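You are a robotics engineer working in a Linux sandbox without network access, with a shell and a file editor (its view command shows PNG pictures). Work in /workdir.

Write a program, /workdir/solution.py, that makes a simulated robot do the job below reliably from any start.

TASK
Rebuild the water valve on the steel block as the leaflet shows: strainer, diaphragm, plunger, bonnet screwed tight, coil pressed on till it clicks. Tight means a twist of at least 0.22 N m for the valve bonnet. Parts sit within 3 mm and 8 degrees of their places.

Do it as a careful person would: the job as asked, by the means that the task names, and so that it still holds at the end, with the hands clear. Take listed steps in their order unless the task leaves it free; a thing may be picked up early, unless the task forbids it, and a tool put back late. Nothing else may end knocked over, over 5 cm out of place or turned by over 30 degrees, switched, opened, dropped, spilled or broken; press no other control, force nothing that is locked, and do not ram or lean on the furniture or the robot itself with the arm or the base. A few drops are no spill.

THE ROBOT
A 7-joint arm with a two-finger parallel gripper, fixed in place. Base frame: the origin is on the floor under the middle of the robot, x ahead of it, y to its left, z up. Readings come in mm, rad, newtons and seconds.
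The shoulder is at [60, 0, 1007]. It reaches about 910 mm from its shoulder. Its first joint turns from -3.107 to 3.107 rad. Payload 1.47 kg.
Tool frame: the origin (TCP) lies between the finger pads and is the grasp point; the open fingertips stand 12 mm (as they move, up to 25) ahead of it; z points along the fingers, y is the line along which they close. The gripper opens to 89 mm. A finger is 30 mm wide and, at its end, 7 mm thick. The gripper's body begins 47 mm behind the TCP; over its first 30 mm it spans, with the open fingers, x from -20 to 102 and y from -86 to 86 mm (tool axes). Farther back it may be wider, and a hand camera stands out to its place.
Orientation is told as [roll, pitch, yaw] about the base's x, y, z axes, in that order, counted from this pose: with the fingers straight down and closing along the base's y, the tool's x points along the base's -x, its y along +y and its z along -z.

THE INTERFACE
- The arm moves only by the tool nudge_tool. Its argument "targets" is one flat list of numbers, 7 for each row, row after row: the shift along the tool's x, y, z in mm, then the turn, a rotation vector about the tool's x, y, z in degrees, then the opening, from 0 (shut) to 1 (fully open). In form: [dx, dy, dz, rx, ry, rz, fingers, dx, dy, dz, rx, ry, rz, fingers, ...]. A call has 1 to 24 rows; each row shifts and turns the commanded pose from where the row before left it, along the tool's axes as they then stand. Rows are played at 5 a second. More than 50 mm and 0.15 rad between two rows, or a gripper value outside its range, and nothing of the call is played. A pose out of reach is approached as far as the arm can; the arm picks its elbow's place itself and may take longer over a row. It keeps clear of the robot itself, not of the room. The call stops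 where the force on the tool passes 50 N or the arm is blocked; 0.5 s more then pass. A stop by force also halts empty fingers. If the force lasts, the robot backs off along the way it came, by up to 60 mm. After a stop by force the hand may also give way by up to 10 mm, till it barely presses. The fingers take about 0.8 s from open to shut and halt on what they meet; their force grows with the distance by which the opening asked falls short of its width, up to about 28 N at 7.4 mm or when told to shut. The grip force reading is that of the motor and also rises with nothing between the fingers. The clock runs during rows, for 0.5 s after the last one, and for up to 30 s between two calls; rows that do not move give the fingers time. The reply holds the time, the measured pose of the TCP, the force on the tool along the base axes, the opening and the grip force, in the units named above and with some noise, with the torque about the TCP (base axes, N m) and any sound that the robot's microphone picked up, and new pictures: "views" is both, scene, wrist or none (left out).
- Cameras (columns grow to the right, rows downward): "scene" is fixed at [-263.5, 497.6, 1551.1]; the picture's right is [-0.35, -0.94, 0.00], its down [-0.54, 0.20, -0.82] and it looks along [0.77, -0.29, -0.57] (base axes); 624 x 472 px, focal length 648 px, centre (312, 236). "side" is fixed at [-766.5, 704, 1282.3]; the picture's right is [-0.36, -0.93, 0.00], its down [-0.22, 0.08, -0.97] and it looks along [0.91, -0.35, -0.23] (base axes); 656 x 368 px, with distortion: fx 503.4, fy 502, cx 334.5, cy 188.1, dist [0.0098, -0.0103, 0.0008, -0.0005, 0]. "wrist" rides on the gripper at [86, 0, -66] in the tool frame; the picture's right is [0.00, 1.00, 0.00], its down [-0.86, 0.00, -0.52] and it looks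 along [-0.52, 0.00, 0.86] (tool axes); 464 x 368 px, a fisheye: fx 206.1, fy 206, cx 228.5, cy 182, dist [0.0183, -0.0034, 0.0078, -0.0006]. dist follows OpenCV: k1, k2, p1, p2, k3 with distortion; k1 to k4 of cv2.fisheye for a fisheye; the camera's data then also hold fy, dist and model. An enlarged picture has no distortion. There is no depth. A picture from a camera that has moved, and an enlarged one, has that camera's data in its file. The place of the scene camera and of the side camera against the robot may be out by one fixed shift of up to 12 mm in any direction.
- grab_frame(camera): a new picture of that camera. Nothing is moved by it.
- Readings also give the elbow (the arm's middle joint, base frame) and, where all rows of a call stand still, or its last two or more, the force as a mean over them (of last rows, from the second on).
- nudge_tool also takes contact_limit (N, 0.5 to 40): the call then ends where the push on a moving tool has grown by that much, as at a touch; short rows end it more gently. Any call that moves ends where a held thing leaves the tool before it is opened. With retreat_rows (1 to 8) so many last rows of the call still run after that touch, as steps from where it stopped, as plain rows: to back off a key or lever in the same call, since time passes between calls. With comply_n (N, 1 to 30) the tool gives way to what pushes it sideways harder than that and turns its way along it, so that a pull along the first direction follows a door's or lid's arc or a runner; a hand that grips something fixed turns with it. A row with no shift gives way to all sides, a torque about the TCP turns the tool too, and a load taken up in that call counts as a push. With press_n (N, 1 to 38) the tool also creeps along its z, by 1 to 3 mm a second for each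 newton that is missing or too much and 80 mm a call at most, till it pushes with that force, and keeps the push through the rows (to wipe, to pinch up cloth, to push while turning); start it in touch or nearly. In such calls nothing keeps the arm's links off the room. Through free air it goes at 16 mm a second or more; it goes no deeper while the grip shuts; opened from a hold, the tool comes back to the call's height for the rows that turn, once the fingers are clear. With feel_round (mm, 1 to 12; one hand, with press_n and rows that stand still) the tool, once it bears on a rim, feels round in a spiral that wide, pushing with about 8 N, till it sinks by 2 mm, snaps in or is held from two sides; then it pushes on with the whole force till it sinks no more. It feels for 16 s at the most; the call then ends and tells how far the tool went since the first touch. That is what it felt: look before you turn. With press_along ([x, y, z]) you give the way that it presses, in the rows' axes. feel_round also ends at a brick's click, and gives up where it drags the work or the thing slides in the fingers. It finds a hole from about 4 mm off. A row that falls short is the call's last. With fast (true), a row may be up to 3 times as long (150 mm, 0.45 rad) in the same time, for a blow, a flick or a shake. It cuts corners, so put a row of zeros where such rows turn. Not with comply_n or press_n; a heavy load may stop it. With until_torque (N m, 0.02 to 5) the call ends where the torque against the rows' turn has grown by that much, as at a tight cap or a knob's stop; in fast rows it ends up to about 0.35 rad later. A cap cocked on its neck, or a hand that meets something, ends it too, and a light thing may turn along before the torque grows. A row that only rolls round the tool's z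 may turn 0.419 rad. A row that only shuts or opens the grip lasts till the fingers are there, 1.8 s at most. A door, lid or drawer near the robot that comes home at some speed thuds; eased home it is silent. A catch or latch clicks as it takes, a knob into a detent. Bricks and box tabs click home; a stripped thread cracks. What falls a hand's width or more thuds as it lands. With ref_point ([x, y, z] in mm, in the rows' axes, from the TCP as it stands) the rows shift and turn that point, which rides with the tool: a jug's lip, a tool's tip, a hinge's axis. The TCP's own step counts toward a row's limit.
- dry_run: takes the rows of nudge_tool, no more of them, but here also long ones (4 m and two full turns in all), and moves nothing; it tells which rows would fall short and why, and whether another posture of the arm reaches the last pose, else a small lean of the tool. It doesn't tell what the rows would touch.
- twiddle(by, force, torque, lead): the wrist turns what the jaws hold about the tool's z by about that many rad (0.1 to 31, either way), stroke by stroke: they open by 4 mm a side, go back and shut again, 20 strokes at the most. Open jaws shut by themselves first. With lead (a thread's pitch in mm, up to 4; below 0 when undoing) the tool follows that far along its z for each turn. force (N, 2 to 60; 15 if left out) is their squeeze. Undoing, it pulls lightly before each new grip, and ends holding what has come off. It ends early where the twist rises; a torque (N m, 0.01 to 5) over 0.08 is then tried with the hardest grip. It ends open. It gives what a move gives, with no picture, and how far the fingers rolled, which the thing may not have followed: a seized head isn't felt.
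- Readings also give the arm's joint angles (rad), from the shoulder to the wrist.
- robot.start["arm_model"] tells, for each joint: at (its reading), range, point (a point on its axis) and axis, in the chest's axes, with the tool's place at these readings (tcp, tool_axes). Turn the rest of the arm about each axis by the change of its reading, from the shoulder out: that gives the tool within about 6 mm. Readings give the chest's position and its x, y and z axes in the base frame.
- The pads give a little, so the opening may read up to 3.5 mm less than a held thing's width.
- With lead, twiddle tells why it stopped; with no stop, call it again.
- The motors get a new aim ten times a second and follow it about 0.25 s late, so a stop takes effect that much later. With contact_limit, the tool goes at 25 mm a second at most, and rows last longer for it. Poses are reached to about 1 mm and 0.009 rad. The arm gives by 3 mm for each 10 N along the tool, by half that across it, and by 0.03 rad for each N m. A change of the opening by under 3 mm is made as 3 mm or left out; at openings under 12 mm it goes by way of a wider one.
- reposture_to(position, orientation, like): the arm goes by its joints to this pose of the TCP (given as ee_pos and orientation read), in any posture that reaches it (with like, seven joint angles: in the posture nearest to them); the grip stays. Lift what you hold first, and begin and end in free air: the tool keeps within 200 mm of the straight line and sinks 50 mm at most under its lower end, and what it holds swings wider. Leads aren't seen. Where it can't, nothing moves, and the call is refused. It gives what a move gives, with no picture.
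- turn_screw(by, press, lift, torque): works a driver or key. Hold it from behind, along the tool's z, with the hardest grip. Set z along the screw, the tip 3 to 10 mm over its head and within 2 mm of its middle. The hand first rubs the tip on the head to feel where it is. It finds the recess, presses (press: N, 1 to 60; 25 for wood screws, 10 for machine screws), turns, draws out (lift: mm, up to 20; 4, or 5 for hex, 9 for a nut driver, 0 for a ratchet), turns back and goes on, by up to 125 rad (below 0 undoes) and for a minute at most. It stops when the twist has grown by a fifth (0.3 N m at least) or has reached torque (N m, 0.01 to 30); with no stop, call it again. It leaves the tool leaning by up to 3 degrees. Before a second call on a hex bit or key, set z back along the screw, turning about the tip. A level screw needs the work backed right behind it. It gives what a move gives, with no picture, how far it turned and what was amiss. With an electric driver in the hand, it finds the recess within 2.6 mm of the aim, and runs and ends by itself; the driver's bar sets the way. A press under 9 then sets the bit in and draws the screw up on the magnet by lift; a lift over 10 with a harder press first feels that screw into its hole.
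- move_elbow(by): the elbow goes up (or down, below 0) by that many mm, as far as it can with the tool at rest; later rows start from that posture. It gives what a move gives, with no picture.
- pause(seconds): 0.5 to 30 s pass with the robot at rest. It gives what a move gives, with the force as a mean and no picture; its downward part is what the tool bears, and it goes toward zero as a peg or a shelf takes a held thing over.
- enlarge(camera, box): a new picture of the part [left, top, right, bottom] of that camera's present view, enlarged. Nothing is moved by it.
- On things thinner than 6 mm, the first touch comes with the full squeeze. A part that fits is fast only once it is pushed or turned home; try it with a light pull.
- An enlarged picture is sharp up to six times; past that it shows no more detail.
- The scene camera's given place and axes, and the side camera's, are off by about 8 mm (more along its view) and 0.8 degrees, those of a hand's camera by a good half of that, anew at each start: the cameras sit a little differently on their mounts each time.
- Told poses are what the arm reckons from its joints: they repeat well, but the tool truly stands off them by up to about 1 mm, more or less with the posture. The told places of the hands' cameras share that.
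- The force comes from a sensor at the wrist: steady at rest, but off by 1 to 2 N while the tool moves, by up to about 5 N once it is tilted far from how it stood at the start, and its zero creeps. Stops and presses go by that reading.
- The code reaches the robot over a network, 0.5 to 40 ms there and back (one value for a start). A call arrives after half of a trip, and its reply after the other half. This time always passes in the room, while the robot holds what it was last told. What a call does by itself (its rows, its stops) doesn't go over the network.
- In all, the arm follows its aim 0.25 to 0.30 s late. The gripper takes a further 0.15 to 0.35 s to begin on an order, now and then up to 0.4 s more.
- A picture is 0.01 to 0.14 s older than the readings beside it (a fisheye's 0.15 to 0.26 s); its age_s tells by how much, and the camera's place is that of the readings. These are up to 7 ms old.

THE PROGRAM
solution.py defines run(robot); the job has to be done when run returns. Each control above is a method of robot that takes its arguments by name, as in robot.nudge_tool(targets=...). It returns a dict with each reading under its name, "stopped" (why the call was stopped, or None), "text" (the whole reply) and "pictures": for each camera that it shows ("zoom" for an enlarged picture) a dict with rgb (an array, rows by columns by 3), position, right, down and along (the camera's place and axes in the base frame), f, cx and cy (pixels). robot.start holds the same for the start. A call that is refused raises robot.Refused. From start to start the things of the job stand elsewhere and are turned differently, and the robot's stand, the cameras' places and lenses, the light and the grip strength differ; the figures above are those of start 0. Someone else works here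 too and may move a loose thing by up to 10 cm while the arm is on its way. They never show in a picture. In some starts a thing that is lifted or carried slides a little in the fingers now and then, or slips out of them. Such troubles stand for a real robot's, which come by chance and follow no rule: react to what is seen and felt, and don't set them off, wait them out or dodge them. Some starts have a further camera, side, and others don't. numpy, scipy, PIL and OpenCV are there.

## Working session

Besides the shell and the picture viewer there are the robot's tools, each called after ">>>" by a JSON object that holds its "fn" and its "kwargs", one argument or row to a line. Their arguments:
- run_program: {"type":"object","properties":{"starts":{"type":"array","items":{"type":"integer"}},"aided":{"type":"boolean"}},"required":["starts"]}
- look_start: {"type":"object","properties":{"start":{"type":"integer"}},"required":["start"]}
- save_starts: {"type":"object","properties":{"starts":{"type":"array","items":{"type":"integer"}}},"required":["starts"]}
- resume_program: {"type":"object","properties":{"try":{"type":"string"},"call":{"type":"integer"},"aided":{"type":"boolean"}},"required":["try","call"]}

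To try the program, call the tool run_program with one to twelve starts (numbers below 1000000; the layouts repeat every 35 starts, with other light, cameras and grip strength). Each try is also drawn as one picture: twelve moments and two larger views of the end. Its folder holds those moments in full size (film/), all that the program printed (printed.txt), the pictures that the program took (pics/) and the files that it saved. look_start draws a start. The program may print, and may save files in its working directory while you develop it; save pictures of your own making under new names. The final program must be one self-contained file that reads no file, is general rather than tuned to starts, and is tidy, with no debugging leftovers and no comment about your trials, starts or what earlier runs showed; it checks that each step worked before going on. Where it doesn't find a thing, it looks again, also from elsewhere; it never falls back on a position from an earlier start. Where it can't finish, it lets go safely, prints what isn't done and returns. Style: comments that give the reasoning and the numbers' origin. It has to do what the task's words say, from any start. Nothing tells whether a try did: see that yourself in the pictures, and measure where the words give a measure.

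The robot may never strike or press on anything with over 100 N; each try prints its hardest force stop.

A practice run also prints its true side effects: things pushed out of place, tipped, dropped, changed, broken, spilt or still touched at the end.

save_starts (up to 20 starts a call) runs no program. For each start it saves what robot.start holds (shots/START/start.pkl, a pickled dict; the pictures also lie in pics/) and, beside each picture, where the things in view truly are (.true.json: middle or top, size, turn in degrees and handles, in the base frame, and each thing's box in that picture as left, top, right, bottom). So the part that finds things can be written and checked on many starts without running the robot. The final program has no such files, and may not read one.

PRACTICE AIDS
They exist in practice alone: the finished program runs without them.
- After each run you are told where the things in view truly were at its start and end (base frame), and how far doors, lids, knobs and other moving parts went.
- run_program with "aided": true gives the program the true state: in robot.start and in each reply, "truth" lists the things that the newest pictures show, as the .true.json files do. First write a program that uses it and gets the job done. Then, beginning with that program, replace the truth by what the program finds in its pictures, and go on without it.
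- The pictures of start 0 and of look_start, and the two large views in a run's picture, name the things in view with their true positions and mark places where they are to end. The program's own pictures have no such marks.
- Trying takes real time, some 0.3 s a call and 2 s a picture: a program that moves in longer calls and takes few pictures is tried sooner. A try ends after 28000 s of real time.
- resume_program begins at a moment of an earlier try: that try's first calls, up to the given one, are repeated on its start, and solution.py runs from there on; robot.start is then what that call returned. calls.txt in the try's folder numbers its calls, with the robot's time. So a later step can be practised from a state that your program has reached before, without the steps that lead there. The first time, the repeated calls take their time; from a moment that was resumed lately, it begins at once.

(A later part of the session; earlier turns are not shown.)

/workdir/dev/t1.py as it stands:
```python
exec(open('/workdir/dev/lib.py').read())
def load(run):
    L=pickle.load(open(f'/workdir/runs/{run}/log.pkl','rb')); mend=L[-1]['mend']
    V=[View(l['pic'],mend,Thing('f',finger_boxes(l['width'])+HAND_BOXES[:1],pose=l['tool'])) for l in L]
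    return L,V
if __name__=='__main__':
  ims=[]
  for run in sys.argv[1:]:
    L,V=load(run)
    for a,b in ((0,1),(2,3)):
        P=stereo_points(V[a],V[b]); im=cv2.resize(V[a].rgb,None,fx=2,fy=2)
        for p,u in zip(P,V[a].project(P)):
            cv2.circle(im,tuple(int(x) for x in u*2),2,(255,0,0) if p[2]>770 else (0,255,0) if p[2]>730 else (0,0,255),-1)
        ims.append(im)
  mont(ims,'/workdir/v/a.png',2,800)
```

```bash
cd /workdir; ls runs/066_start241 runs/067_start213; wc runs/066_start241/dbg.txt; cut -c1-220 runs/066_start241/dbg.txt | head -230; cat runs/066_start241/printed.txt | head -40
```

```text
runs/066_start241:
calls.txt
dbg.txt
film
film.png
log.pkl
pics
printed.txt
solution.py

runs/067_start213:
calls.txt
dbg.txt
film
film.png
log.pkl
pics
printed.txt
solution.py
  333  4622 28489 runs/066_start241/dbg.txt
  [119s pic 1 cpu 0.1] locate_board [498.7  150.07 750.2 ] y89.9 t0.0TRUE [499.0, 150.0, 757.0] y-90.0 t0
  [130s pic 5 cpu 0.6] map_obstacles [609.89 447.37 746.73] y-100.7 t58.9 w438 clutter 2 TRUE [712.0, 431.0, 883.0] y-98.0 t0
  [141s pic 6 cpu 8.0] find_body [466.43 361.51 751.64] y-78.9 t0.0TRUE [463.0, 362.0, 778.0] y-79.0 t0
  [161s pic 12 cpu 1.3] calibrate [463.25 361.72 749.44] y-78.8 t0.0 mend [1.93 0.9  3.24] [ 0.06  0.07 -0.06]
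  [161s pic 12 cpu 0.5] map_obstacles [614.18 446.5  749.44] y-99.4 t59.4 w443 clutter 2 TRUE [712.0, 431.0, 883.0] y-98.0 t0
  [164s pic 14 cpu 0.5] measure coil 0.91 err [-0.31 -0.84 -0.13] y-90.1/-90.0 t0.1/0
  [164s pic 14 cpu 1.0] hunt coil err [-0.31 -0.84 -0.13] y-90.1/-90.0 t0.1/0
  [164s pic 15 cpu 0.1] measure diaphragm 0.94 err [-0.02 -0.91 -0.59] y2.5/12.0 t0.0/0
  [164s pic 15 cpu 0.3] hunt diaphragm err [-0.02 -0.91 -0.59] y2.5/12.0 t0.0/0
  [164s pic 16 cpu 0.3] measure strainer 0.43 err [-3.49  4.91  4.72] y-30.2/-132.0 t0.3/117
  [164s pic 17 cpu 0.3] measure strainer 0.85 err [-0.63 -0.72  1.98] y41.8/-132.0 t115.7/117
  [164s pic 17 cpu 2.0] hunt strainer err [-0.63 -0.72  1.98] y41.8/-132.0 t115.7/117
  [164s pic 18 cpu 0.1] measure bonnet 0.70 err [-0.06 -1.11 -0.5 ] y2.8/-90.0 t0.1/0
  [164s pic 18 cpu 0.6] hunt bonnet err [-0.06 -1.11 -0.5 ] y2.8/-90.0 t0.1/0
  [164s pic 19 cpu 0.1] measure plunger 0.18 err [148.86 228.32  -8.58] y-0.0/19.0 t0.2/0
  [164s pic 20 cpu 0.1] measure plunger 0.26 err [156.36 212.95  -8.58] y-0.0/19.0 t0.7/0
  [164s pic 21 cpu 0.1] measure plunger 0.08 err [-77.05 244.83   4.44] y-0.0/19.0 t0.3/0
  [164s pic 22 cpu 0.1] measure plunger 0.39 err [-78.67 244.37  -4.88] y-19.4/19.0 t91.1/0
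  [164s pic 22 cpu 8.2] hunt plunger None TRUE [509.0, 72.0, 772.0] y19.0 t0
  [181s pic 24 cpu 0.3] measure strainer 0.72 err [ 0.91 -0.73  2.22] y-132.7/-132.0 t113.7/117
  [181s pic 25 cpu 0.1] measure plunger 0.94 err [ 0.11 -0.55 -0.55] y0.0/19.0 t0.1/0
  [181s pic 25 cpu 0.5] hunt plunger err [ 0.11 -0.55 -0.55] y0.0/19.0 t0.1/0
  [181s pic 25 cpu 13.2] survey strainer 
  [186s pic 26 cpu 0.4] measure strainer 0.60 err [ 1.36 -0.8   1.84] y46.0/-132.0 t115.6/117
  [194s pic 28 cpu 0.3] measure strainer 0.40 err [4.96 6.75 1.96] y-33.7/-132.0 t115.7/117
    stance strainer 0.30 rise 3.0 lean 1.7 err [5.59 1.78 4.92] y-41.3/-132.0 t117.3/117
fit the strainer: the strainer or its neighbour has moved
  [199s pic 28 cpu 0.0] recover 
  [201s pic 30 cpu 0.4] measure strainer 0.79 err [ 1.23 -1.7   2.5 ] y50.8/-132.0 t113.2/117
  [201s pic 31 cpu 0.1] measure plunger 0.91 err [ 0.16 -0.94 -0.54] y0.0/19.0 t0.3/0
  [201s pic 31 cpu 0.7] survey strainer 
  [204s pic 32 cpu 0.3] measure strainer 0.68 err [ 1.29 -0.73  1.48] y-134.2/-132.0 t116.0/117
  [204s pic 34 cpu 0.4] measure strainer 0.63 err [ 1.24 -1.07  1.67] y46.8/-132.0 t115.7/117
  [213s pic 35 cpu 0.3] measure strainer 0.15 err [ 2.71 -2.51  1.65] y46.1/-132.0 t113.5/117
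fit the strainer: the strainer is not where it was
  [217s pic 35 cpu 0.0] recover 
  [219s pic 37 cpu 0.1] measure plunger 0.92 err [ 0.2  -0.8  -0.51] y-0.0/19.0 t0.1/0
  [219s pic 38 cpu 0.3] measure strainer 0.32 err [ 5.26 -4.28  4.71] y-141.6/-132.0 t0.9/117
  [219s pic 39 cpu 0.3] measure strainer 0.43 err [ 12.52 -13.45   1.15] y-137.0/-132.0 t88.1/117
  [219s pic 40 cpu 0.4] measure strainer 0.27 err [  2.35 -11.18   1.23] y138.7/-132.0 t87.3/117
  [219s pic 41 cpu 6.3] hunt strainer err [ 12.52 -13.45   1.15] y-137.0/-132.0 t88.1/117
  [219s pic 41 cpu 6.6] survey strainer 
  [230s pic 42 cpu 0.3] measure strainer 0.28 err [ 12.91 -13.43   1.32] y-138.4/-132.0 t87.7/117
fit the strainer: the strainer is not where it was
  [235s pic 42 cpu 0.0] recover 
  [236s pic 44 cpu 0.1] measure plunger 0.87 err [ 0.11 -1.12 -0.5 ] y-0.0/19.0 t0.5/0
  [236s pic 45 cpu 0.4] measure strainer 0.23 err [ 0.17 -9.93  0.73] y127.7/-132.0 t89.4/117
  [236s pic 46 cpu 0.3] measure strainer 0.42 err [ 12.55 -14.04   0.61] y43.4/-132.0 t89.8/117
  [236s pic 46 cpu 2.6] hunt strainer None TRUE [491.0, 234.0, 766.0] y-132.0 t117
  [236s pic 49 cpu 0.4] measure strainer 0.38 err [ 1.55 -2.17  0.62] y42.1/-132.0 t91.0/117
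  [236s pic 50 cpu 0.4] measure strainer 0.69 err [ 1.11 -2.53  2.78] y42.8/-132.0 t112.4/117
  [236s pic 53 cpu 10.9] hunt strainer err [ 1.11 -2.53  2.78] y42.8/-132.0 t112.4/117
  [236s pic 53 cpu 13.7] survey strainer 
  [253s pic 54 cpu 0.4] measure strainer 0.62 err [ 1.63 -1.35  2.11] y-134.5/-132.0 t115.0/117
  [253s pic 56 cpu 0.4] measure strainer 0.65 err [ 1.69 -1.36  2.17] y-132.8/-132.0 t114.6/117
  [262s pic 57 cpu 0.3] measure strainer 0.10 err [ 0.53 -1.25  3.53] y43.0/-132.0 t111.7/117
fit the strainer: the strainer is not where it was
  [266s pic 57 cpu 0.0] recover 
  [268s pic 59 cpu 0.1] measure plunger 0.89 err [ 0.21 -0.83 -0.51] y-0.0/19.0 t0.3/0
  [268s pic 60 cpu 0.3] measure strainer 0.38 err [ 4.31 -6.51  4.7 ] y-132.7/-132.0 t1.2/117
  [268s pic 61 cpu 0.4] measure strainer 0.14 err [-26.82  14.15   2.39] y-175.7/-132.0 t115.5/117
  [268s pic 61 cpu 2.2] hunt strainer None TRUE [491.0, 234.0, 766.0] y-132.0 t117
  [268s pic 63 cpu 0.4] measure strainer 0.41 err [ 1.35 -1.51  0.43] y-136.7/-132.0 t91.9/117
  [268s pic 64 cpu 0.4] measure strainer 0.69 err [ 1.17 -1.94  2.95] y-137.0/-132.0 t112.8/117
  [268s pic 67 cpu 13.2] hunt strainer err [ 1.17 -1.94  2.95] y-137.0/-132.0 t112.8/117
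  [268s pic 67 cpu 15.7] survey strainer 
  [287s pic 68 cpu 0.4] measure strainer 0.67 err [ 1.41 -1.08  1.76] y-133.4/-132.0 t116.4/117
  [287s pic 70 cpu 0.4] measure strainer 0.63 err [ 1.23 -1.03  1.61] y48.6/-132.0 t116.3/117
  [295s pic 71 cpu 0.3] measure strainer 0.26 err [ 3.03 -3.16  2.29] y46.2/-132.0 t111.5/117
fit the strainer: the strainer is not where it was
  [299s pic 71 cpu 0.0] recover 
  [301s pic 73 cpu 0.1] measure plunger 0.87 err [ 0.05 -1.01 -0.49] y-0.0/19.0 t0.1/0
  [301s pic 74 cpu 0.4] measure strainer 0.12 err [-29.24  15.95   3.17] y-178.3/-132.0 t116.8/117
  [301s pic 74 cpu 2.0] hunt strainer None TRUE [491.0, 234.0, 766.0] y-132.0 t117
  [301s pic 76 cpu 0.4] measure strainer 0.74 err [ 1.15 -2.    2.95] y43.2/-132.0 t112.6/117
  [301s pic 79 cpu 13.1] hunt strainer err [ 1.15 -2.    2.95] y43.2/-132.0 t112.6/117
  [301s pic 79 cpu 15.5] survey strainer 
  [320s pic 80 cpu 0.4] measure strainer 0.66 err [ 1.42 -1.18  1.93] y-134.3/-132.0 t116.2/117
  [320s pic 82 cpu 0.4] measure strainer 0.62 err [ 1.39 -1.24  1.95] y-134.4/-132.0 t115.3/117
  [328s pic 83 cpu 0.3] measure strainer 0.10 err [-4.95  2.95  3.02] y52.4/-132.0 t112.2/117
fit the strainer: the strainer is not where it was
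  [333s pic 83 cpu 0.0] recover 
  [335s pic 85 cpu 0.1] measure plunger 0.84 err [ 0.07 -1.   -0.47] y-0.0/19.0 t0.1/0
  [335s pic 86 cpu 0.4] measure strainer 0.27 err [-12.04  10.21  -6.62] y-99.8/-132.0 t117.6/117
  [335s pic 86 cpu 2.1] hunt strainer None TRUE [491.0, 234.0, 766.0] y-132.0 t117
  [335s pic 88 cpu 0.4] measure strainer 0.70 err [ 1.16 -2.04  2.85] y-137.8/-132.0 t113.0/117
  [335s pic 91 cpu 12.7] hunt strainer None TRUE [491.0, 234.0, 766.0] y-132.0 t117
  [354s pic 93 cpu 0.4] measure strainer 0.32 err [-10.3    5.86   2.91] y-163.4/-132.0 t116.3/117
  [354s pic 93 cpu 2.1] hunt strainer None TRUE [491.0, 234.0, 766.0] y-132.0 t117
  [354s pic 95 cpu 0.3] measure strainer 0.73 err [ 0.24 -0.44  2.79] y46.3/-132.0 t115.2/117
  [354s pic 96 cpu 5.7] hunt strainer None TRUE [491.0, 234.0, 766.0] y-132.0 t117
  [363s pic 98 cpu 0.1] measure plunger 0.91 err [-0.11 -0.83 -0.48] y-0.0/19.0 t0.0/0
  [363s pic 98 cpu 1.8] hunt strainer None TRUE [491.0, 234.0, 766.0] y-132.0 t117
  [363s pic 100 cpu 0.4] measure strainer 0.77 err [ 0.13 -0.52  2.53] y-135.0/-132.0 t115.4/117
  [363s pic 101 cpu 6.0] hunt strainer None TRUE [491.0, 234.0, 766.0] y-132.0 t117
  [373s pic 103 cpu 0.1] measure plunger 0.80 err [-0.04 -0.8  -0.45] y-0.0/19.0 t0.1/0
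  [373s pic 104 cpu 0.3] measure strainer 0.27 err [1.42 2.43 4.72] y102.3/-132.0 t0.8/117
  [373s pic 104 cpu 2.3] hunt strainer None TRUE [491.0, 234.0, 766.0] y-132.0 t117
  [373s pic 106 cpu 0.3] measure strainer 0.34 err [-4.31  7.09  4.79] y-179.6/-132.0 t0.7/117
  [373s pic 107 cpu 0.4] measure strainer 0.90 err [0.06 1.14 1.13] y47.7/-132.0 t115.7/117
  [373s pic 110 cpu 14.6] hunt strainer err [0.06 1.14 1.13] y47.7/-132.0 t115.7/117
  [373s pic 110 cpu 48.4] survey strainer 
  [399s pic 111 cpu 0.4] measure strainer 0.89 err [-0.39 -0.18  0.87] y-132.6/-132.0 t115.5/117
  [407s pic 113 cpu 0.3] measure strainer 0.92 err [-0.34  0.36  0.12] y47.5/-132.0 t116.0/117
    stance strainer 0.95 rise -0.5 lean 0.6 err [-0.15 -0.17 -0.37] y47.5/-132.0 t115.4/117
  [412s pic 113 cpu 1.0] take strainer w18.0 tilt 0 q7 -1.74
  [412s pic 114 cpu 0.2] see_in_hand [0.76, 0.8, 0.79] w18.0 in_hand [11.67 -0.08 19.86] sl-116.1 seat [163.26  -4.63  -2.44] err [-0.92 -0.17  0.2 ] y47.7/-133.0 t115.8/116 TH[-0.85  0.67 25.9 ]
      [423] nudge_tool stopped: stopped in row 15: the force on the tool changed by as much as was ask F=[-0.3, -0.5, 1.4] T=[0.09, -0.04, 0.01]
  [427s pic 114 cpu 0.9] put_down tilt 0
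  [427s pic 114 cpu 3.6] make_room strainer 
  [430s pic 116 cpu 0.4] measure strainer 0.89 err [-0.11 -0.16  0.09] y46.8/-133.0 t114.3/117
  [430s pic 117 cpu 0.1] measure plunger 0.94 err [-0.2  -0.96 -0.45] y-0.0/19.0 t0.1/0
  [430s pic 117 cpu 0.7] survey strainer 
  [438s pic 118 cpu 0.4] measure strainer 0.72 err [ 0.22 -0.43  0.77] y47.3/-133.0 t114.9/117
  [446s pic 120 cpu 0.4] measure strainer 0.91 err [ 1.12 -0.97  0.19] y48.0/-133.0 t115.9/117
    stance strainer 0.86 rise -0.9 lean 0.3 err [-0.19  0.18 -0.72] y48.2/-133.0 t115.5/117
  [451s pic 120 cpu 1.1] take strainer w18.0 tilt 20 q7 0.91
  [451s pic 121 cpu 0.3] see_in_hand [0.78, 0.74, 0.71] w18.0 in_hand [-15.13   0.07  22.21] sl95.9 seat [179.57 -32.16  -2.59] err [ 0.09 -0.64  0.02] y47.9/-134.0 t116.0/116 TH[-2.36 -0.38 23.76]
      [464] nudge_tool stopped: stopped in row 16: the force on the tool changed by as much as was ask F=[-0.2, -0.5, 2.1] T=[0.1, 0.1, 0.06]
  [468s pic 121 cpu 1.0] put_down tilt 62
  [474s pic 123 cpu 0.3] measure strainer 0.32 err [ 1.37 -0.09 -0.29] y77.5/-117.0 t0.8/0
  [474s pic 124 cpu 0.1] measure plunger 0.89 err [ 0.01 -1.04 -0.47] y0.0/19.0 t0.1/0
  [474s pic 125 cpu 0.3] measure strainer 0.89 err [-0.   -0.94 -0.24] y-116.0/-117.0 t0.7/0
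  [474s pic 125 cpu 0.6] hunt strainer err [-0.   -0.94 -0.24] y-116.0/-117.0 t0.7/0
  [474s pic 125 cpu 1.3] survey strainer 
  [483s pic 126 cpu 0.3] measure strainer 0.89 err [-0.08 -0.58 -0.14] y63.0/-117.0 t0.5/0
  [491s pic 128 cpu 0.3] measure strainer 0.89 err [ 0.01 -0.78 -0.08] y-116.7/-117.0 t0.1/0
    stance strainer 0.94 rise 0.3 lean 0.3 err [ 0.   -0.59  0.24] y-117.1/-117.0 t0.3/0
  [497s pic 128 cpu 1.0] take strainer w4.0 tilt 0 q7 -0.57
  [497s pic 128 cpu 9.2] fetch strainer 
  [497s pic 129 cpu 0.3] see_in_hand [0.79, 0.62, 0.64] w4.0 in_hand [ 6.08 -0.6  40.78] sl-0.2 seat [179.94 -32.92 -15.82] err [-0.51  0.06 -1.08] y-116.8/-116.0 t0.8/0 TH[ 6.22 -0.3  26.4 ]
  [503s pic 130 cpu 0.3] see_in_hand [0.79, 0.59, 0.77] w4.0 in_hand [ 6.58 -0.23 40.66] sl-0.6 seat [-0.84  0.21 20.77] err [ 0.14 -0.27 -0.49] y-78.9/-78.0 t0.3/1 TH[ 6.75 -0.52 26.88]
  [503s pic 131 cpu 0.0] track_body 0.70 [463.34 361.82 749.44] y-78.8 t0.0
      [506] nudge_tool stopped: stopped in row 13: the force on the tool changed by as much as was ask F=[-0.4, -0.4, 1.6] T=[0.03, -0.03, 0.0]
  [509s pic 131 cpu 0.7] insert strainer tilt 1 q7 -0.85
      move: gap [-1.15 -0.64  0.76] [-0.23  0.12 -0.31] q [ 0.38  0.27  0.36  1.91 -0.11  0.98 -0.86] dq [-0.   -0.    0.    0.01  0.   -0.01 -0.01]
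  [511s pic 132 cpu 0.0] track_body 0.77 [463.1  361.86 749.44] y-78.8 t0.0
  [517s pic 134 cpu 0.1] track_body 0.79 [462.86 361.91 749.44] y-78.8 t0.0
  [517s pic 135 cpu 0.5] seated strainer True [0.95, 0.95, 0.75, 0.95] [0.6  0.18 0.31] y0.3 t0.5 err [-0.04 -0.33  0.05] y-78.4/-78.0 t0.5/0
      move: gap [-1.57 -0.02  0.48] [ 0.    0.11 -0.45] q [-0.07  0.01  0.32  2.06  0.    1.08 -1.74] dq [-0.    0.   -0.   -0.    0.    0.   -0.01]
  [522s pic 137 cpu 0.1] measure plunger 0.91 err [-0.31 -1.14 -0.45] y0.0/19.0 t0.1/0
  [522s pic 137 cpu 0.3] survey diaphragm 
  [527s pic 138 cpu 0.1] measure diaphragm 0.90 err [-0.13 -0.93 -0.14] y5.2/12.0 t0.0/0
MOVED [531] diaphragm [450.0, 159.0, 768.0] -> [491.0, 130.0, 768.0] t0 tcp [454.1, 159.7, 846.8]
      move: gap [-0.45  1.62  0.82] [-0.23 -0.12  0.26] q [-0.05  0.04  0.43  2.38 -0.02  0.72 -2.78] dq [ 0.    0.    0.    0.    0.   -0.01  0.  ]
  [535s pic 140 cpu 0.1] measure diaphragm 0.02 err [-49.21  21.02  -0.13] y2.4/15.0 t0.2/0
fit the diaphragm: the diaphragm is not where it was
  [539s pic 140 cpu 0.0] recover 
  [541s pic 142 cpu 0.1] measure plunger 0.92 err [-0.21 -0.97 -0.42] y0.0/19.0 t0.1/0
  [541s pic 143 cpu 0.1] measure diaphragm 0.95 err [-0.59 -1.04 -0.55] y3.2/15.0 t0.1/0
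  [541s pic 143 cpu 0.4] hunt diaphragm err [-0.59 -1.04 -0.55] y3.2/15.0 t0.1/0
  [541s pic 143 cpu 0.7] survey diaphragm 
  [551s pic 144 cpu 0.1] measure diaphragm 0.95 err [-0.26 -0.76 -0.55] y0.6/15.0 t0.2/0
  [559s pic 146 cpu 0.1] measure diaphragm 0.74 err [-0.14 -1.05 -0.66] y2.6/15.0 t0.0/0
    stance diaphragm 0.95 rise -0.4 lean 0.1 err [-0.31 -0.74 -1.09] y0.7/15.0 t0.2/0
  [564s pic 146 cpu 0.6] take diaphragm w8.4 tilt 0 q7 1.35
  [564s pic 146 cpu 1.4] fetch diaphragm 
  [564s pic 147 cpu 0.3] see_in_hand [0.67, 0.73, 0.58] w8.4 in_hand [ 3.9   0.02 37.97] sl0.3 seat [213.91 -17.36 -18.41] err [-0.59 -0.95 -0.97] y123.3/16.0 t0.3/0 TH[ 3.49 -0.99 27.  ]
      [568] nudge_tool stopped: stopped in row 8: the held thing left the tool; the commanded pose is  F=[-0.3, -0.7, 0.8] T=[0.1, -0.04, -0.01]
fit the diaphragm: the move was stopped (stopped in row 8: the held thing left the tool; the commanded pose is now the measured one)
  [573s pic 147 cpu 0.0] recover 
  [575s pic 148 cpu 0.1] track_body 0.82 [463.46 361.58 749.44] y-78.8 t0.0
  [577s pic 150 cpu 0.1] track_body 0.91 [463.34 361.89 749.44] y-78.8 t0.0
  [577s pic 151 cpu 3.5] seated diaphragm False [0.57, 0.56, 0.59, 0.51, 0.44, 0.39, 0.37, 0.4, 0.37, 0.35, 0.35, 0.64, 0.86, 0.86, 0.0, 0.91]  None TRUE [454.0, 288.0, 775.0] y-121.0 t109
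  [583s pic 153 cpu 0.1] measure diaphragm 0.14 err [-4.6  -3.05 -2.56] y0.0/-121.0 t0.4/109
  [583s pic 154 cpu 0.1] measure diaphragm 0.16 err [-80.1  213.66 -15.54] y0.0/-121.0 t0.2/109
  [583s pic 155 cpu 0.1] measure diaphragm 0.85 err [ 0.08 -0.68 -1.28] y26.0/-121.0 t110.4/109
  [583s pic 155 cpu 3.4] hunt diaphragm err [ 0.08 -0.68 -1.28] y26.0/-121.0 t110.4/109
  [583s pic 155 cpu 3.5] survey diaphragm 
  [596s pic 156 cpu 0.1] measure diaphragm 0.64 err [ 0.14 -0.17 -1.25] y33.6/-121.0 t111.3/109
  [604s pic 158 cpu 0.1] measure diaphragm 0.72 err [ 0.11 -0.74 -0.93] y34.9/-121.0 t108.8/109
    stance diaphragm 0.74 rise -0.0 lean 0.3 err [ 0.15 -0.66 -0.97] y34.7/-121.0 t109.1/109
  [610s pic 158 cpu 0.6] take diaphragm w16.0 tilt 15 q7 -2.45
  [610s pic 159 cpu 0.3] see_in_hand [0.68, 0.78, 0.79] w16.0 in_hand [-21.55   0.5   20.91] sl94.0 seat [ 48.8  -15.13  -4.66] err [ 0.39  0.16 -0.44] y-153.1/-122.0 t108.8/109 TH[-11.28   0.51  21.07]
      [629] nudge_tool stopped: stopped in row 17: the force on the tool changed by as much as was ask F=[-0.1, -0.4, 1.7] T=[0.07, 0.12, 0.02]
  [633s pic 159 cpu 1.9] put_down tilt 62
  [639s pic 161 cpu 0.1] measure diaphragm 0.94 err [-0.31 -0.83 -0.57] y148.0/139.0 t0.1/0
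  [639s pic 162 cpu 0.1] measure plunger 0.86 err [ 0.25 -1.12 -0.48] y-0.1/19.0 t0.0/0
  [639s pic 162 cpu 0.5] survey diaphragm 
  [649s pic 163 cpu 0.1] measure diaphragm 0.94 err [-0.75 -0.62 -0.57] y144.9/139.0 t0.0/0
  [658s pic 165 cpu 0.1] measure diaphragm 0.73 err [-0.62 -0.64 -0.63] y148.0/139.0 t0.1/0
    stance diaphragm 0.91 rise 0.1 lean 0.2 err [-0.69 -0.66 -0.57] y145.9/139.0 t0.1/0
  [662s pic 165 cpu 0.5] take diaphragm w8.8 tilt 0 q7 2.79
  [662s pic 165 cpu 4.7] fetch diaphragm 
  [662s pic 166 cpu 0.2] see_in_hand [0.56, 0.56, 0.8] w8.8 in_hand [ 4.19  0.01 37.42] sl-0.5 seat [189.15 -35.82 -17.77] err [-0.25 -0.18 -0.33] y47.8/139.0 t0.4/1 TH[ 3.81 -0.03 27.09]
      [667] nudge_tool stopped: stopped in row 11: the held thing left the tool; the commanded pose is F=[-0.6, -0.7, 0.9] T=[0.09, -0.07, -0.01]
fit the diaphragm: the move was stopped (stopped in row 11: the held thing left the tool; the commanded pose is now the measured one)
  [678s pic 166 cpu 0.1] recover 
  [680s pic 168 cpu 0.1] measure plunger 0.86 err [ 0.41 -0.78 -0.47] y-0.1/19.0 t0.1/0
  [680s pic 169 cpu 0.1] measure diaphragm 0.95 err [-0.16 -0.33 -0.5 ] y-0.0/-142.0 t0.2/0
  [680s pic 169 cpu 0.4] hunt diaphragm err [-0.16 -0.33 -0.5 ] y-0.0/-142.0 t0.2/0
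  [680s pic 169 cpu 0.7] survey diaphragm 
  [691s pic 170 cpu 0.1] measure diaphragm 0.94 err [-0.5  -0.07 -0.51] y3.3/-142.0 t0.0/0
  [699s pic 172 cpu 0.1] measure diaphragm 0.73 err [-0.36 -0.34 -0.57] y-0.0/-142.0 t0.0/0
    stance diaphragm 0.94 rise -0.5 lean 0.1 err [-0.53 -0.03 -1.03] y-0.7/-142.0 t0.1/0
  [704s pic 172 cpu 0.4] take diaphragm w8.8 tilt 0 q7 1.50
  [704s pic 172 cpu 1.1] fetch diaphragm 
  [704s pic 173 cpu 0.2] see_in_hand [0.55, 0.67, 0.65] w8.8 in_hand [ 3.39 -0.29 38.31] sl-0.1 seat [150.28 -25.78 -18.66] err [ 0.03 -0.16 -0.22] y120.1/-142.0 t0.1/0 TH[ 3.21 -0.31 28.09]
  [710s pic 174 cpu 0.2] see_in_hand [0.51, 0.59, 0.7] w8.8 in_hand [ 3.5  -0.09 38.43] sl-0.2 seat [-0.07 -0.8  16.92] err [ 0.4  -0.83 -0.64] y120.9/-141.0 t0.1/0 TH[ 2.55 -0.12 27.79]
  [710s pic 175 cpu 0.0] track_body 0.79 [463.12 361.78 749.44] y-78.7 t0.0
      [713] nudge_tool stopped: stopped in row 11: the force on the tool changed by as much as was ask F=[0.0, -0.2, 1.7] T=[0.04, -0.02, -0.01]
  [716s pic 175 cpu 0.6] insert diaphragm tilt 0 q7 1.77
  [717s pic 176 cpu 0.0] track_body 0.82 [462.89 361.49 749.44] y-79.2 t0.0
  [719s pic 178 cpu 0.0] track_body 0.89 [463.14 361.79 749.44] y-78.8 t0.0
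  [719s pic 179 cpu 0.3] seated diaphragm True [0.95, 0.8, 0.7] [-0.19  0.52 -0.26] y-0.8 t1.2 err [ 0.71 -0.53 -0.82] y-79.6/-140.0 t1.2/0
  [722s pic 181 cpu 0.1] measure plunger 0.94 err [ 0.27 -0.84 -0.49] y-0.1/19.0 t0.3/0
  [722s pic 181 cpu 0.3] survey plunger 
  [727s pic 182 cpu 0.1] measure plunger 0.92 err [-0.19 -0.67 -0.45] y-0.1/19.0 t0.8/0
  [734s pic 184 cpu 0.1] measure plunger 0.93 err [ 0.02 -1.03 -0.44] y-0.1/19.0 t0.1/0
    stance plunger 0.96 rise 0.3 lean 0.3 err [ 0.04 -0.78 -0.16] y-0.1/19.0 t0.2/0
  [740s pic 184 cpu 0.5] take plunger w10.0 tilt 0 q7 -0.56
  [740s pic 184 cpu 1.2] fetch plunger 
  [740s pic 185 cpu 0.2] see_in_hand [0.83, 0.85, 0.85] w10.0 in_hand [ 5.85 -0.56 37.19] sl-0.2 seat [273.06 -11.43 -30.65] err [-0.28  0.12 -0.21] y-0.1/19.0 t0.2/1 TH[ 5.93 -0.34 22.98]
      [742] nudge_tool stopped: stopped in row 4: the held thing left the tool; the commanded pose is  F=[-0.3, -0.5, 1.0] T=[0.06, -0.03, -0.01]
fit the plunger: the move was stopped (stopped in row 4: the held thing left the tool; the commanded pose is now the measured one)
  [748s pic 185 cpu 0.0] recover 
  [749s pic 187 cpu 0.1] measure plunger 0.15 err [-71.5  245.92   4.44] y-0.0/27.0 t0.3/0
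  [749s pic 188 cpu 0.1] measure plunger 0.18 err [-41.76 236.27  -1.73] y-70.6/27.0 t89.3/0
  [749s pic 189 cpu 0.1] measure plunger 0.09 err [-178.15  -49.51  -17.55] y164.5/27.0 t90.0/0
  [749s pic 190 cpu 0.1] measure plunger 0.12 err [-105.62  -72.28  -17.58] y-44.7/27.0 t90.0/0
  [749s pic 190 cpu 8.3] hunt plunger None TRUE [510.0, 72.0, 772.0] y27.0 t0
  [749s pic 200 cpu 0.1] measure plunger 0.15 err [-100.29  -81.02   -8.59] y0.0/27.0 t0.0/0
  [749s pic 201 cpu 0.1] measure plunger 0.15 err [-74.7  246.67   4.44] y-0.0/27.0 t0.6/0
  [749s pic 202 cpu 0.1] measure plunger 0.21 err [-105.44  -71.98  -17.52] y-15.6/27.0 t89.9/0
  [749s pic 203 cpu 0.1] measure plunger 0.09 err [-171.06  -44.33  -17.41] y-67.1/27.0 t89.4/0
  [749s pic 204 cpu 0.1] measure plunger 0.07 err [-46.05 241.27  -1.56] y64.4/27.0 t88.8/0
  [749s pic 209 cpu 19.8] hunt plunger None TRUE [510.0, 72.0, 772.0] y27.0 t0
  [781s pic 211 cpu 0.1] measure plunger 0.25 err [147.72 230.57  -8.56] y0.0/27.0 t0.2/0
  [781s pic 212 cpu 0.1] measure plunger 0.20 err [-79.74 252.61   4.44] y-0.0/27.0 t1.2/0
  [781s pic 213 cpu 0.2] measure plunger 0.25 err [-80.62 243.76  -4.22] y-139.3/27.0 t88.2/0
fit the strainer: the strainer or its neighbour has moved
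fit the strainer: the strainer is not where it was
fit the strainer: the strainer is not where it was
MOVED [531] diaphragm [450.0, 159.0, 768.0] -> [491.0, 130.0, 768.0] t0 tcp [454.1, 159.7, 846.8]
fit the diaphragm: the diaphragm is not where it was
fit the diaphragm: the move was stopped (stopped in row 8: the held thing left the tool; the commanded pose is now the measured one)
fit the diaphragm: the move was stopped (stopped in row 11: the held thing left the tool; the commanded pose is now the measured one)
fit the plunger: the move was stopped (stopped in row 4: the held thing left the tool; the commanded pose is now the measured one)
fit the plunger: the plunger is not where it was
fit the plunger: there is no room to take the plunger
fit the plunger: there is no room to take the plunger
Stopped: 10 attempts to fit the plunger failed. Not done: fit the plunger, fit the bonnet, screw the bonnet tight, fit the coil, press the coil home, check the result, take the hand away.
real 1354.0863111019135 robot 1071.1
```

```bash
cd /workdir; cat dev/tail.py dev/tail2.py dev/hook_resume2.py; cat build.sh
```

```text
# ================= debugging tail (never part of the final program)
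import pickle as _pk, time as _tm, traceback as _tb
np.set_printoptions(precision=2,suppress=True,linewidth=170)
import builtins as _bi
_DF=open('dbg.txt','w') if __name__!='solution' or not __import__('os').path.exists('src') else None
_SEEN=[]
def print(*a,**k):
    _bi.print(*a,file=_DF,flush=True)
    if not str(a[0]).startswith(' ') and _SEEN.count(a[0])<2: _SEEN.append(a[0]); _bi.print(*a)
    _e=__import__('sys').exc_info()[1]
    if _e is not None and not isinstance(_e,(Upset,GiveUp)) and ': ' in str(a[0]): _bi.print(_tb.format_exc()[-900:],file=_DF,flush=True)
_LOG=[]; _T={}; _t0=_tm.time()
def _truth(r):
    for t in r.get('truth') or []: _T[t['name'].split()[-1]]=t
_last=['']
class _Spy:
    def __init__(s,r): s._r=r; s.start=r.start; s.Refused=r.Refused; s.t=0; _truth(r.start)
    def __getattr__(s,n):
        f=getattr(s._r,n)
        def g(**k):
            r=f(**k); _old=dict(_T); _truth(r); s.t=r.get('t',s.t)
            for _n,_t in _T.items():
                _o=_old.get(_n); _h=_J.held.name if _J.held else ''
                if _o and _n!=_h and _n!=_last[0] and norm(np.subtract(_o['centre'],_t['centre']))>4: print(f'MOVED [{s.t:.0f}] {_n} {_o["centre"]} -> {_t["centre"]} t{_t.get("tilt")} tcp {r.get("ee_pos")}')
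            if r.get('truth'): _last[0]=_J.held.name if _J.held else ''
            if r.get('stopped'): print(f'      [{s.t:.0f}] {n} stopped: {r["stopped"][:70]} F={r.get("wrist_force")} T={r.get("ft_torque")}')
            if r.get('heard'): print(f'      [{s.t:.0f}] HEARD {r["heard"]}')
            for kk in r:
                if 'short' in kk: print('      ',kk,r[kk])
            return r
        return g
_view=Arm.view
def _v(self,pic):
    v=_view(self,pic); v.idx=len(_LOG)
    _LOG.append(dict(pic=pic,tool=self.tool.copy(),width=self.width,mend=self.mend.copy(),truth=dict(_T),q=self.angles.copy(),tag='',fits=[])); return v
Arm.view=_v
_fit=fit
def fit(views,thing,guess,doubt,reach,others=(),about=None):
    pose,share=_fit(views,thing,guess,doubt,reach,others,about)
    i=getattr(views[-1],'idx',None)
    if i is not None: _LOG[i]['fits'].append(dict(name=thing.name,guess=guess,pose=pose,share=share,doubt=doubt,reach=reach,about=about,others=[(o.name,o.pose.copy()) for o in others]))
    return pose,share
_move=Arm.move
def _m(self,poses):
    q=self.angles
    for p in poses:
        s=self.joints.solve(q,p); q=q if s is None else s[0]
    _move(self,poses); gap=inv(poses[-1])@self.tool
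    if abs(q-self.angles).max()>.25 or norm(gap[:3,3])>1.5 or norm(rotvec(gap))>.012: print('      move: gap',gap[:3,3],rotvec(gap)/DEG,'q',self.angles,'dq',self.angles-q)
Arm.move=_m
def _wrapm(cls,name,fmt=None):
    f=getattr(cls,name)
    def g(self,*a,**k):
        t=_tm.process_time(); r=f(self,*a,**k)
        print(f'  [{self.robot.t:.0f}s pic {len(_LOG)} cpu {_tm.process_time()-t:.1f}] {name}',*[x.name for x in a if hasattr(x,'name')],fmt(self,r,*a) if fmt else '')
        return r
    setattr(cls,name,g)
def _ps(p): return 'None' if p is None else f'{p[:3,3]} y{heading(p[:3,0])/DEG:.1f} t{tilt_of(p)/DEG:.1f}'
def _tr(n):
    t=_T.get(n); return '' if not t else f'TRUE {t["centre"]} y{t.get("yaw")} t{t.get("tilt")}'
_wrapm(Bench,'locate_board',lambda s,r:_ps(s.board.pose)+_tr('board'))
_wrapm(Bench,'map_obstacles',lambda s,r,*a:(f'{_ps(s.leaflet.pose@shift((s.leaflet.solids[0].low[0]+s.leaflet.solids[0].high[0])/2))} w{(s.leaflet.solids[0].high-s.leaflet.solids[0].low)[0]:.0f}' if s.leaflet else 'NO LEAFLET')+f' clutter {0 if s.clutter is None else s.clutter.n} '+_tr('leaflet'))
_wrapm(Bench,'find_body',lambda s,r,*a:_ps(r)+_tr('body'))
_wrapm(Bench,'calibrate',lambda s,r:_ps(s.body.pose)+f' mend {s.arm.mend[:3,3]} {rotvec(s.arm.mend)/DEG}')
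def _tp(part,pose):
    t=_T.get(part.name)
    if pose is None: return 'None '+_tr(part.name)
    if not t: return _ps(pose)
    c=carry(pose,np.array([0,3. if part.name=='coil' else 0,dict(strainer=13.3,diaphragm=10,plunger=14,bonnet=28,coil=14)[part.name]]))
    return f'err {c-t["centre"]} y{heading(pose[:3,0])/DEG:.1f}/{t["yaw"]} t{tilt_of(pose)/DEG:.1f}/{t["tilt"]}'
_wrapm(Finder,'measure',lambda s,r,p,*a:f'{r[1]:.2f} '+_tp(p,r[0]))
_wrapm(Finder,'hunt',lambda s,r,p,*a:_tp(p,r))
_wrapm(Finder,'survey')
_cs=Finder.check_stance
def _c(self,part,views,poses):
    try: _cs(self,part,views,poses)
    finally:
        f=_LOG[views[-1].idx]['fits'][-1]; print(f'    stance {part.name} {f["share"]:.2f} rise {part.middle(f["pose"])[2]-part.middle(poses[-1])[2]:.1f} lean {norm(f["pose"][:3,2]-poses[-1][:3,2])/DEG:.1f}',_tp(part,f['pose']))
Finder.check_stance=_c
_wrapm(Finder,'track_body',lambda s,r,*a:f'{_LOG[-1]["fits"][-1]["share"]:.2f} '+_ps(s.body.pose))
_wrapm(Finder,'see_in_hand',lambda s,r:f'{[round(float(f["share"]),2) for f in _LOG[-1]["fits"]]} w{s.arm.width} in_hand {s.in_hand[:3,3]} sl{np.arctan2(s.in_hand[0,2],-s.in_hand[2,2])/DEG:.1f} seat {(inv(s.body.pose@s.held.seat)@s.held.pose)[:3,3]} '+_tp(s.held,s.held.pose)+f' TH{carry(inv(s.arm.tool),np.array(_T[s.held.name]["centre"]))}')
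_wrapm(Finder,'seated',lambda s,r,p,seat,*a:f'{r} {[round(float(f["share"]),2) for f in _LOG[-1]["fits"]]} '+('' if p.pose is None else _ps(inv(s.body.pose@seat)@p.pose))+' '+_tp(p,p.pose))
_wrapm(Hands,'take',lambda s,r,*a:f'w{s.arm.width} tilt {norm(split(s.arm.tool)[1])/DEG:.0f} q7 {s.arm.angles[6]:.2f}')
_wrapm(Hands,'fetch'); _wrapm(Hands,'make_room'); _wrapm(Hands,'put_down',lambda s,r,*a:f'tilt {norm(split(s.arm.tool)[1])/DEG:.0f}')
_wrapm(Job,'insert',lambda s,r,*a:f'tilt {norm(split(s.arm.tool)[1])/DEG:.0f} q7 {s.arm.angles[6]:.2f}')
_wrapm(Job,'arc',lambda s,r,*a:len(r)); _wrapm(Job,'read_bonnet',lambda s,r,b:f'z {r[0]:.2f} ribs {r[1]/DEG:.1f} sh {max(f["share"] for f in _LOG[-1]["fits"]):.2f} '+_tr('bonnet')+f' body y{_T.get("body",{}).get("yaw")}')
_wrapm(Job,'press_home'); _wrapm(Job,'recover')
_init=Job.__init__
def _i(self,robot):
    global _J
    _J=self; _init(self,robot)
Job.__init__=_i
_run=run
def run(robot):
    robot=_Spy(robot)
    try: _run(robot)
    except Exception: _tb.print_exc(file=__import__('sys').stdout)
    finally:
        for l in _LOG: l['table']=_J.table; l['board']=_J.board.pose; l['body']=_J.body.pose; l['leaflet']=_J.leaflet and (_J.leaflet.pose,_J.leaflet.solids[0].low,_J.leaflet.solids[0].high)
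        _pk.dump(_LOG,open('log.pkl','wb')); print('real',_tm.time()-_t0,'robot',robot.t)
_bt=Job.bears_twist
def _b(self,b,z):
    tw=[]; pl=self.arm.play
    def p(poses,**k):
        r=pl(poses,**k); tw.append(self.arm.torque[2]-z); return r
    self.arm.play=p
    try: r=_bt(self,b,z)
    finally: del self.arm.play
    print('      bears',r,' '.join(f'{100*t:.0f}' for t in tw)); return r
Job.bears_twist=_b
_wrapm(Job,'stroke',lambda s,r,*a:r); _wrapm(Job,'screw_down')

_run2=run
def run(robot):
    if not robot.start.get('pictures') or 'scene' not in robot.start['pictures']:
        robot.start['pictures']=dict(wrist=robot.grab_frame(camera='wrist')['pictures']['wrist'],scene=robot.grab_frame(camera='scene')['pictures']['scene'])
    _run2(robot)
#!/bin/bash
cd /workdir; python3 - "$@" <<'P'
import glob,sys
fs=sorted(glob.glob('src/[1-9]_*.py'))
if 'dbg' in sys.argv: fs+=['dev/tail.py','dev/tail2.py']
open('solution.py','w').write('\n\n\n'.join(open(f).read().strip('\n') for f in fs)+'\n')
P
python3 -c "import solution" 
```

```bash
cd /workdir; cut -c1-200 runs/066_start241/dbg.txt | sed -n '231,340p'
```

```text
  [781s pic 213 cpu 8.5] hunt plunger None TRUE [510.0, 72.0, 772.0] y27.0 t0
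  [781s pic 223 cpu 0.1] measure plunger 0.17 err [137.18 -19.99  -8.58] y0.0/27.0 t0.0/0
  [781s pic 224 cpu 0.1] measure plunger 0.22 err [157.16 214.98  -8.59] y-0.0/27.0 t1.0/0
  [781s pic 225 cpu 0.1] measure plunger 0.18 err [-79.4  251.19   4.46] y0.0/27.0 t0.4/0
  [781s pic 226 cpu 0.1] measure plunger 0.19 err [160.49 237.38 -17.94] y-7.1/27.0 t91.4/0
  [781s pic 227 cpu 0.1] measure plunger 0.10 err [-102.68  -75.06  -17.69] y-86.5/27.0 t90.7/0
  [781s pic 228 cpu 0.1] measure plunger 0.26 err [ 89.79 170.44 -17.66] y87.4/27.0 t90.4/0
  [781s pic 232 cpu 19.1] hunt plunger None TRUE [510.0, 72.0, 772.0] y27.0 t0
  [810s pic 234 cpu 0.1] measure plunger 0.29 err [156.84 214.97  -8.59] y-0.0/27.0 t0.3/0
  [810s pic 235 cpu 0.1] measure plunger 0.21 err [147.52 230.67  -8.55] y0.0/27.0 t0.3/0
  [810s pic 236 cpu 0.1] measure plunger 0.17 err [-79.64 251.05   4.45] y0.0/27.0 t0.6/0
  [810s pic 237 cpu 0.1] measure plunger 0.22 err [158.83 239.61 -17.53] y148.5/27.0 t89.6/0
  [810s pic 238 cpu 0.1] measure plunger 0.28 err [-79.86 243.9   -4.31] y-37.9/27.0 t88.8/0
  [810s pic 239 cpu 0.1] measure plunger 0.30 err [-80.69 243.69  -4.62] y-80.3/27.0 t89.8/0
  [810s pic 239 cpu 8.5] hunt plunger None TRUE [510.0, 72.0, 772.0] y27.0 t0
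  [810s pic 249 cpu 0.1] measure plunger 0.19 err [140.11 -11.    -8.58] y0.0/27.0 t0.3/0
  [810s pic 250 cpu 0.1] measure plunger 0.47 err [159.97  50.43  -8.56] y-0.0/27.0 t0.2/0
  [810s pic 251 cpu 0.1] measure plunger 0.26 err [157.4  215.35  -8.58] y0.0/27.0 t0.8/0
  [810s pic 252 cpu 0.1] measure plunger 0.34 err [-80.8  243.77  -4.83] y-98.0/27.0 t90.7/0
  [810s pic 253 cpu 0.1] measure plunger 0.22 err [-110.57  -64.58  -17.16] y174.0/27.0 t88.3/0
  [810s pic 254 cpu 0.1] measure plunger 0.20 err [164.   228.52 -17.09] y179.1/27.0 t88.3/0
  [810s pic 258 cpu 17.3] hunt plunger err [159.97  50.43  -8.56] y-0.0/27.0 t0.2/0
  [810s pic 258 cpu 82.0] survey plunger 
  [851s pic 259 cpu 0.1] measure plunger 0.00 err [159.97  50.43  -8.56] y-0.0/27.0 t0.2/0
fit the plunger: the plunger is not where it was
  [855s pic 259 cpu 0.0] recover 
  [856s pic 261 cpu 0.1] measure plunger 0.21 err [ 285.02 -100.12  -17.2 ] y-22.3/27.0 t88.3/0
  [856s pic 262 cpu 0.1] measure plunger 0.19 err [ 333.74 -108.37  -17.69] y37.3/27.0 t90.6/0
  [856s pic 262 cpu 7.4] hunt plunger None TRUE [510.0, 72.0, 772.0] y27.0 t0
  [856s pic 272 cpu 0.1] measure plunger 0.20 err [ 333.58 -108.24  -17.52] y47.8/27.0 t89.9/0
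  [856s pic 273 cpu 0.1] measure plunger 0.23 err [133.57 -92.44 -17.4 ] y30.0/27.0 t89.5/0
  [856s pic 274 cpu 0.1] measure plunger 0.26 err [105.6  -65.43 -17.61] y45.3/27.0 t90.3/0
  [856s pic 277 cpu 14.8] hunt plunger None TRUE [510.0, 72.0, 772.0] y27.0 t0
  [882s pic 279 cpu 0.1] measure plunger 0.26 err [  40.88 -106.1    -8.57] y-0.0/27.0 t0.1/0
  [882s pic 280 cpu 0.1] measure plunger 0.25 err [169.93 -64.68 -17.31] y-135.6/27.0 t88.7/0
  [882s pic 281 cpu 0.1] measure plunger 0.27 err [169.84 -88.57 -17.96] y-115.1/27.0 t91.5/0
  [882s pic 282 cpu 0.1] measure plunger 0.13 err [ 53.99 -88.27 -17.69] y-167.5/27.0 t90.4/0
  [882s pic 282 cpu 7.6] hunt plunger None TRUE [510.0, 72.0, 772.0] y27.0 t0
  [882s pic 292 cpu 0.1] measure plunger 0.26 err [  40.86 -106.14   -8.55] y0.0/27.0 t0.0/0
  [882s pic 293 cpu 0.1] measure plunger 0.15 err [30.98 51.96 -0.58] y0.0/27.0 t0.4/0
  [882s pic 294 cpu 0.1] measure plunger 0.27 err [169.81 -88.66 -18.1 ] y153.3/27.0 t92.1/0
  [882s pic 295 cpu 0.1] measure plunger 0.24 err [169.92 -64.63 -17.22] y149.0/27.0 t88.4/0
  [882s pic 296 cpu 0.1] measure plunger 0.29 err [143.39 -64.83 -17.67] y21.7/27.0 t90.5/0
  [882s pic 300 cpu 17.7] hunt plunger None TRUE [510.0, 72.0, 772.0] y27.0 t0
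  [909s pic 302 cpu 0.1] measure plunger 0.00 err [-43.79 234.87  -2.06] y169.5/27.0 t90.7/0
  [909s pic 303 cpu 0.1] measure plunger 0.19 err [14.11 28.   -9.57] y95.9/27.0 t90.0/0
  [909s pic 303 cpu 8.2] hunt plunger None TRUE [510.0, 72.0, 772.0] y27.0 t0
  [909s pic 313 cpu 0.1] measure plunger 0.19 err [147.08 208.81  -8.59] y-0.1/27.0 t0.2/0
  [909s pic 314 cpu 0.1] measure plunger 0.26 err [140.8  225.03  -8.56] y0.0/27.0 t0.2/0
  [909s pic 315 cpu 0.1] measure plunger 0.27 err [149.07 229.41 -17.63] y-73.5/27.0 t90.4/0
  [909s pic 316 cpu 0.1] measure plunger 0.19 err [148.72 210.24 -16.77] y127.0/27.0 t86.5/0
  [909s pic 317 cpu 0.1] measure plunger 0.18 err [ 84.02 187.43 -17.38] y-171.3/27.0 t89.0/0
  [909s pic 320 cpu 18.4] hunt plunger None TRUE [510.0, 72.0, 772.0] y27.0 t0
  [938s pic 321 cpu 8.6] hunt plunger None TRUE [510.0, 72.0, 772.0] y27.0 t0
  [938s pic 331 cpu 0.2] measure plunger 0.19 err [127.39 243.25 -17.98] y152.6/27.0 t91.2/0
  [938s pic 334 cpu 17.3] hunt plunger None TRUE [510.0, 72.0, 772.0] y27.0 t0
  [966s pic 336 cpu 0.1] measure plunger 0.19 err [-14.91 251.23   7.13] y-0.0/27.0 t1.2/0
  [966s pic 337 cpu 0.1] measure plunger 0.15 err [ 90.37 165.67  -8.57] y-0.0/27.0 t1.2/0
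  [966s pic 338 cpu 0.1] measure plunger 0.35 err [142.33 188.3   -8.58] y0.0/27.0 t0.5/0
  [966s pic 339 cpu 0.1] measure plunger 0.04 err [-152.68   18.26  -17.49] y68.7/27.0 t89.7/0
  [966s pic 340 cpu 0.1] measure plunger 0.00 err [-35.81 236.76  -1.93] y119.8/27.0 t90.3/0
  [966s pic 340 cpu 9.1] hunt plunger None TRUE [510.0, 72.0, 772.0] y27.0 t0
  [966s pic 350 cpu 0.1] measure plunger 0.19 err [136.52 189.28  -8.57] y0.0/27.0 t0.4/0
  [966s pic 351 cpu 0.1] measure plunger 0.14 err [ 83.48 167.52  -8.57] y-0.0/27.0 t1.8/0
  [966s pic 352 cpu 0.1] measure plunger 0.00 err [-63.15 348.71  -4.8 ] y-103.6/27.0 t91.0/0
  [966s pic 353 cpu 0.1] measure plunger 0.23 err [-89.15 291.74  -4.39] y-173.8/27.0 t89.5/0
  [966s pic 354 cpu 0.1] measure plunger 0.14 err [-149.28   23.37  -17.48] y-2.2/27.0 t89.8/0
  [966s pic 360 cpu 21.7] hunt plunger None TRUE [510.0, 72.0, 772.0] y27.0 t0
  [999s pic 362 cpu 0.1] measure plunger 0.31 err [134.94 419.91  -8.56] y0.0/27.0 t0.4/0
  [999s pic 363 cpu 0.1] measure plunger 0.21 err [129.81 281.95  -8.56] y-0.0/27.0 t0.4/0
  [999s pic 364 cpu 0.1] measure plunger 0.51 err [123.65 427.64  -8.57] y0.0/27.0 t0.4/0
  [999s pic 365 cpu 0.1] measure plunger 0.23 err [135.55 469.74 -17.42] y-32.4/27.0 t89.3/0
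  [999s pic 366 cpu 0.1] measure plunger 0.00 err [-69.71 250.48  -4.56] y135.0/27.0 t90.0/0
  [999s pic 367 cpu 8.6] hunt plunger err [123.65 427.64  -8.57] y0.0/27.0 t0.4/0
  [999s pic 367 cpu 140.2] survey plunger 
fit the plunger: there is no room to take the plunger
  [1014s pic 367 cpu 0.0] recover 
  [1016s pic 368 cpu 0.1] survey plunger 
fit the plunger: there is no room to take the plunger
  [1023s pic 368 cpu 0.0] recover 
  [1024s pic 370 cpu 0.1] measure plunger 0.47 err [123.86 427.04  -8.57] y0.0/27.0 t0.7/0
  [1024s pic 370 cpu 0.2] survey plunger 
fit the plunger: there is no room to take the plunger
  [1031s pic 370 cpu 0.0] recover 
  [1033s pic 371 cpu 0.1] survey plunger 
fit the plunger: there is no room to take the plunger
  [1039s pic 371 cpu 0.0] recover 
  [1041s pic 372 cpu 0.1] survey plunger 
fit the plunger: there is no room to take the plunger
  [1047s pic 372 cpu 0.0] recover 
  [1048s pic 374 cpu 0.1] measure plunger 0.56 err [123.9  427.25  -8.57] y0.0/27.0 t0.4/0
  [1048s pic 374 cpu 0.2] survey plunger 
fit the plunger: there is no room to take the plunger
  [1055s pic 374 cpu 0.0] recover 
  [1056s pic 375 cpu 0.1] survey plunger 
fit the plunger: there is no room to take the plunger
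  [1063s pic 375 cpu 0.0] recover 
  [1064s pic 377 cpu 0.1] measure plunger 0.52 err [123.47 426.96  -8.57] y-0.0/27.0 t0.6/0
  [1064s pic 377 cpu 0.2] survey plunger 
fit the plunger: there is no room to take the plunger
  [1071s pic 377 cpu 0.0] recover 
Stopped: 10 attempts to fit the plunger failed. Not done: fit the plunger, fit the bonnet, screw the bonnet tight, fit the coil, press the coil home, check the result, take the hand away.
real 1354.0863111019135 robot 1071.1
```

```bash
cd /workdir/dev; cat show.py; python3 show.py 066_start241 185-190 2>&1 | tail -5
```

```text
from t1 import *
# show.py run i j ... : pictures with their best fit drawn
L,V=load(sys.argv[1]); ims=[];lab=[]
P={p.name:p for p in valve_parts()}; P['valve body']=valve_body()
idx=[]
for a in sys.argv[2:]:
    idx+=list(range(int(a.split('-')[0]),int(a.split('-')[-1])+1))
for i in idx:
    l=L[i]; v=V[i]; F=l['fits'] or (L[i+2]['fits'] if i+2<len(L) and len(L[i+2]['fits'])==3 else [])
    th=[]
    if F:
        f=max(F,key=lambda f:f['share']); oth=[]
        for n,p in f['others']:
            if n in P: o=__import__('copy').copy(P[n]); o.pose=p; oth.append(o)
        t=P[f['name']]; t.squeeze=l['width']/16 if f['name']=='diaphragm' and l['width']<15 else 1
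        th=[(t,f['pose'],oth)]
    ims.append(overlay(v,th)); lab.append(f"{i} "+(f"{f['name']} {f['share']:.2f}" if F else ''))
n=len(ims); c=2 if n<=4 else 3 if n<=6 else 4 if n<=12 else 6
mont(ims,'/workdir/v/a.png',c,1800//c if c>2 else 700,lab)
Traceback (most recent call last):
  File "/workdir/dev/show.py", line 15, in <module>
    t=P[f['name']]; t.squeeze=l['width']/16 if f['name']=='diaphragm' and l['width']<15 else 1
      ~^^^^^^^^^^^
KeyError: 'board'
```

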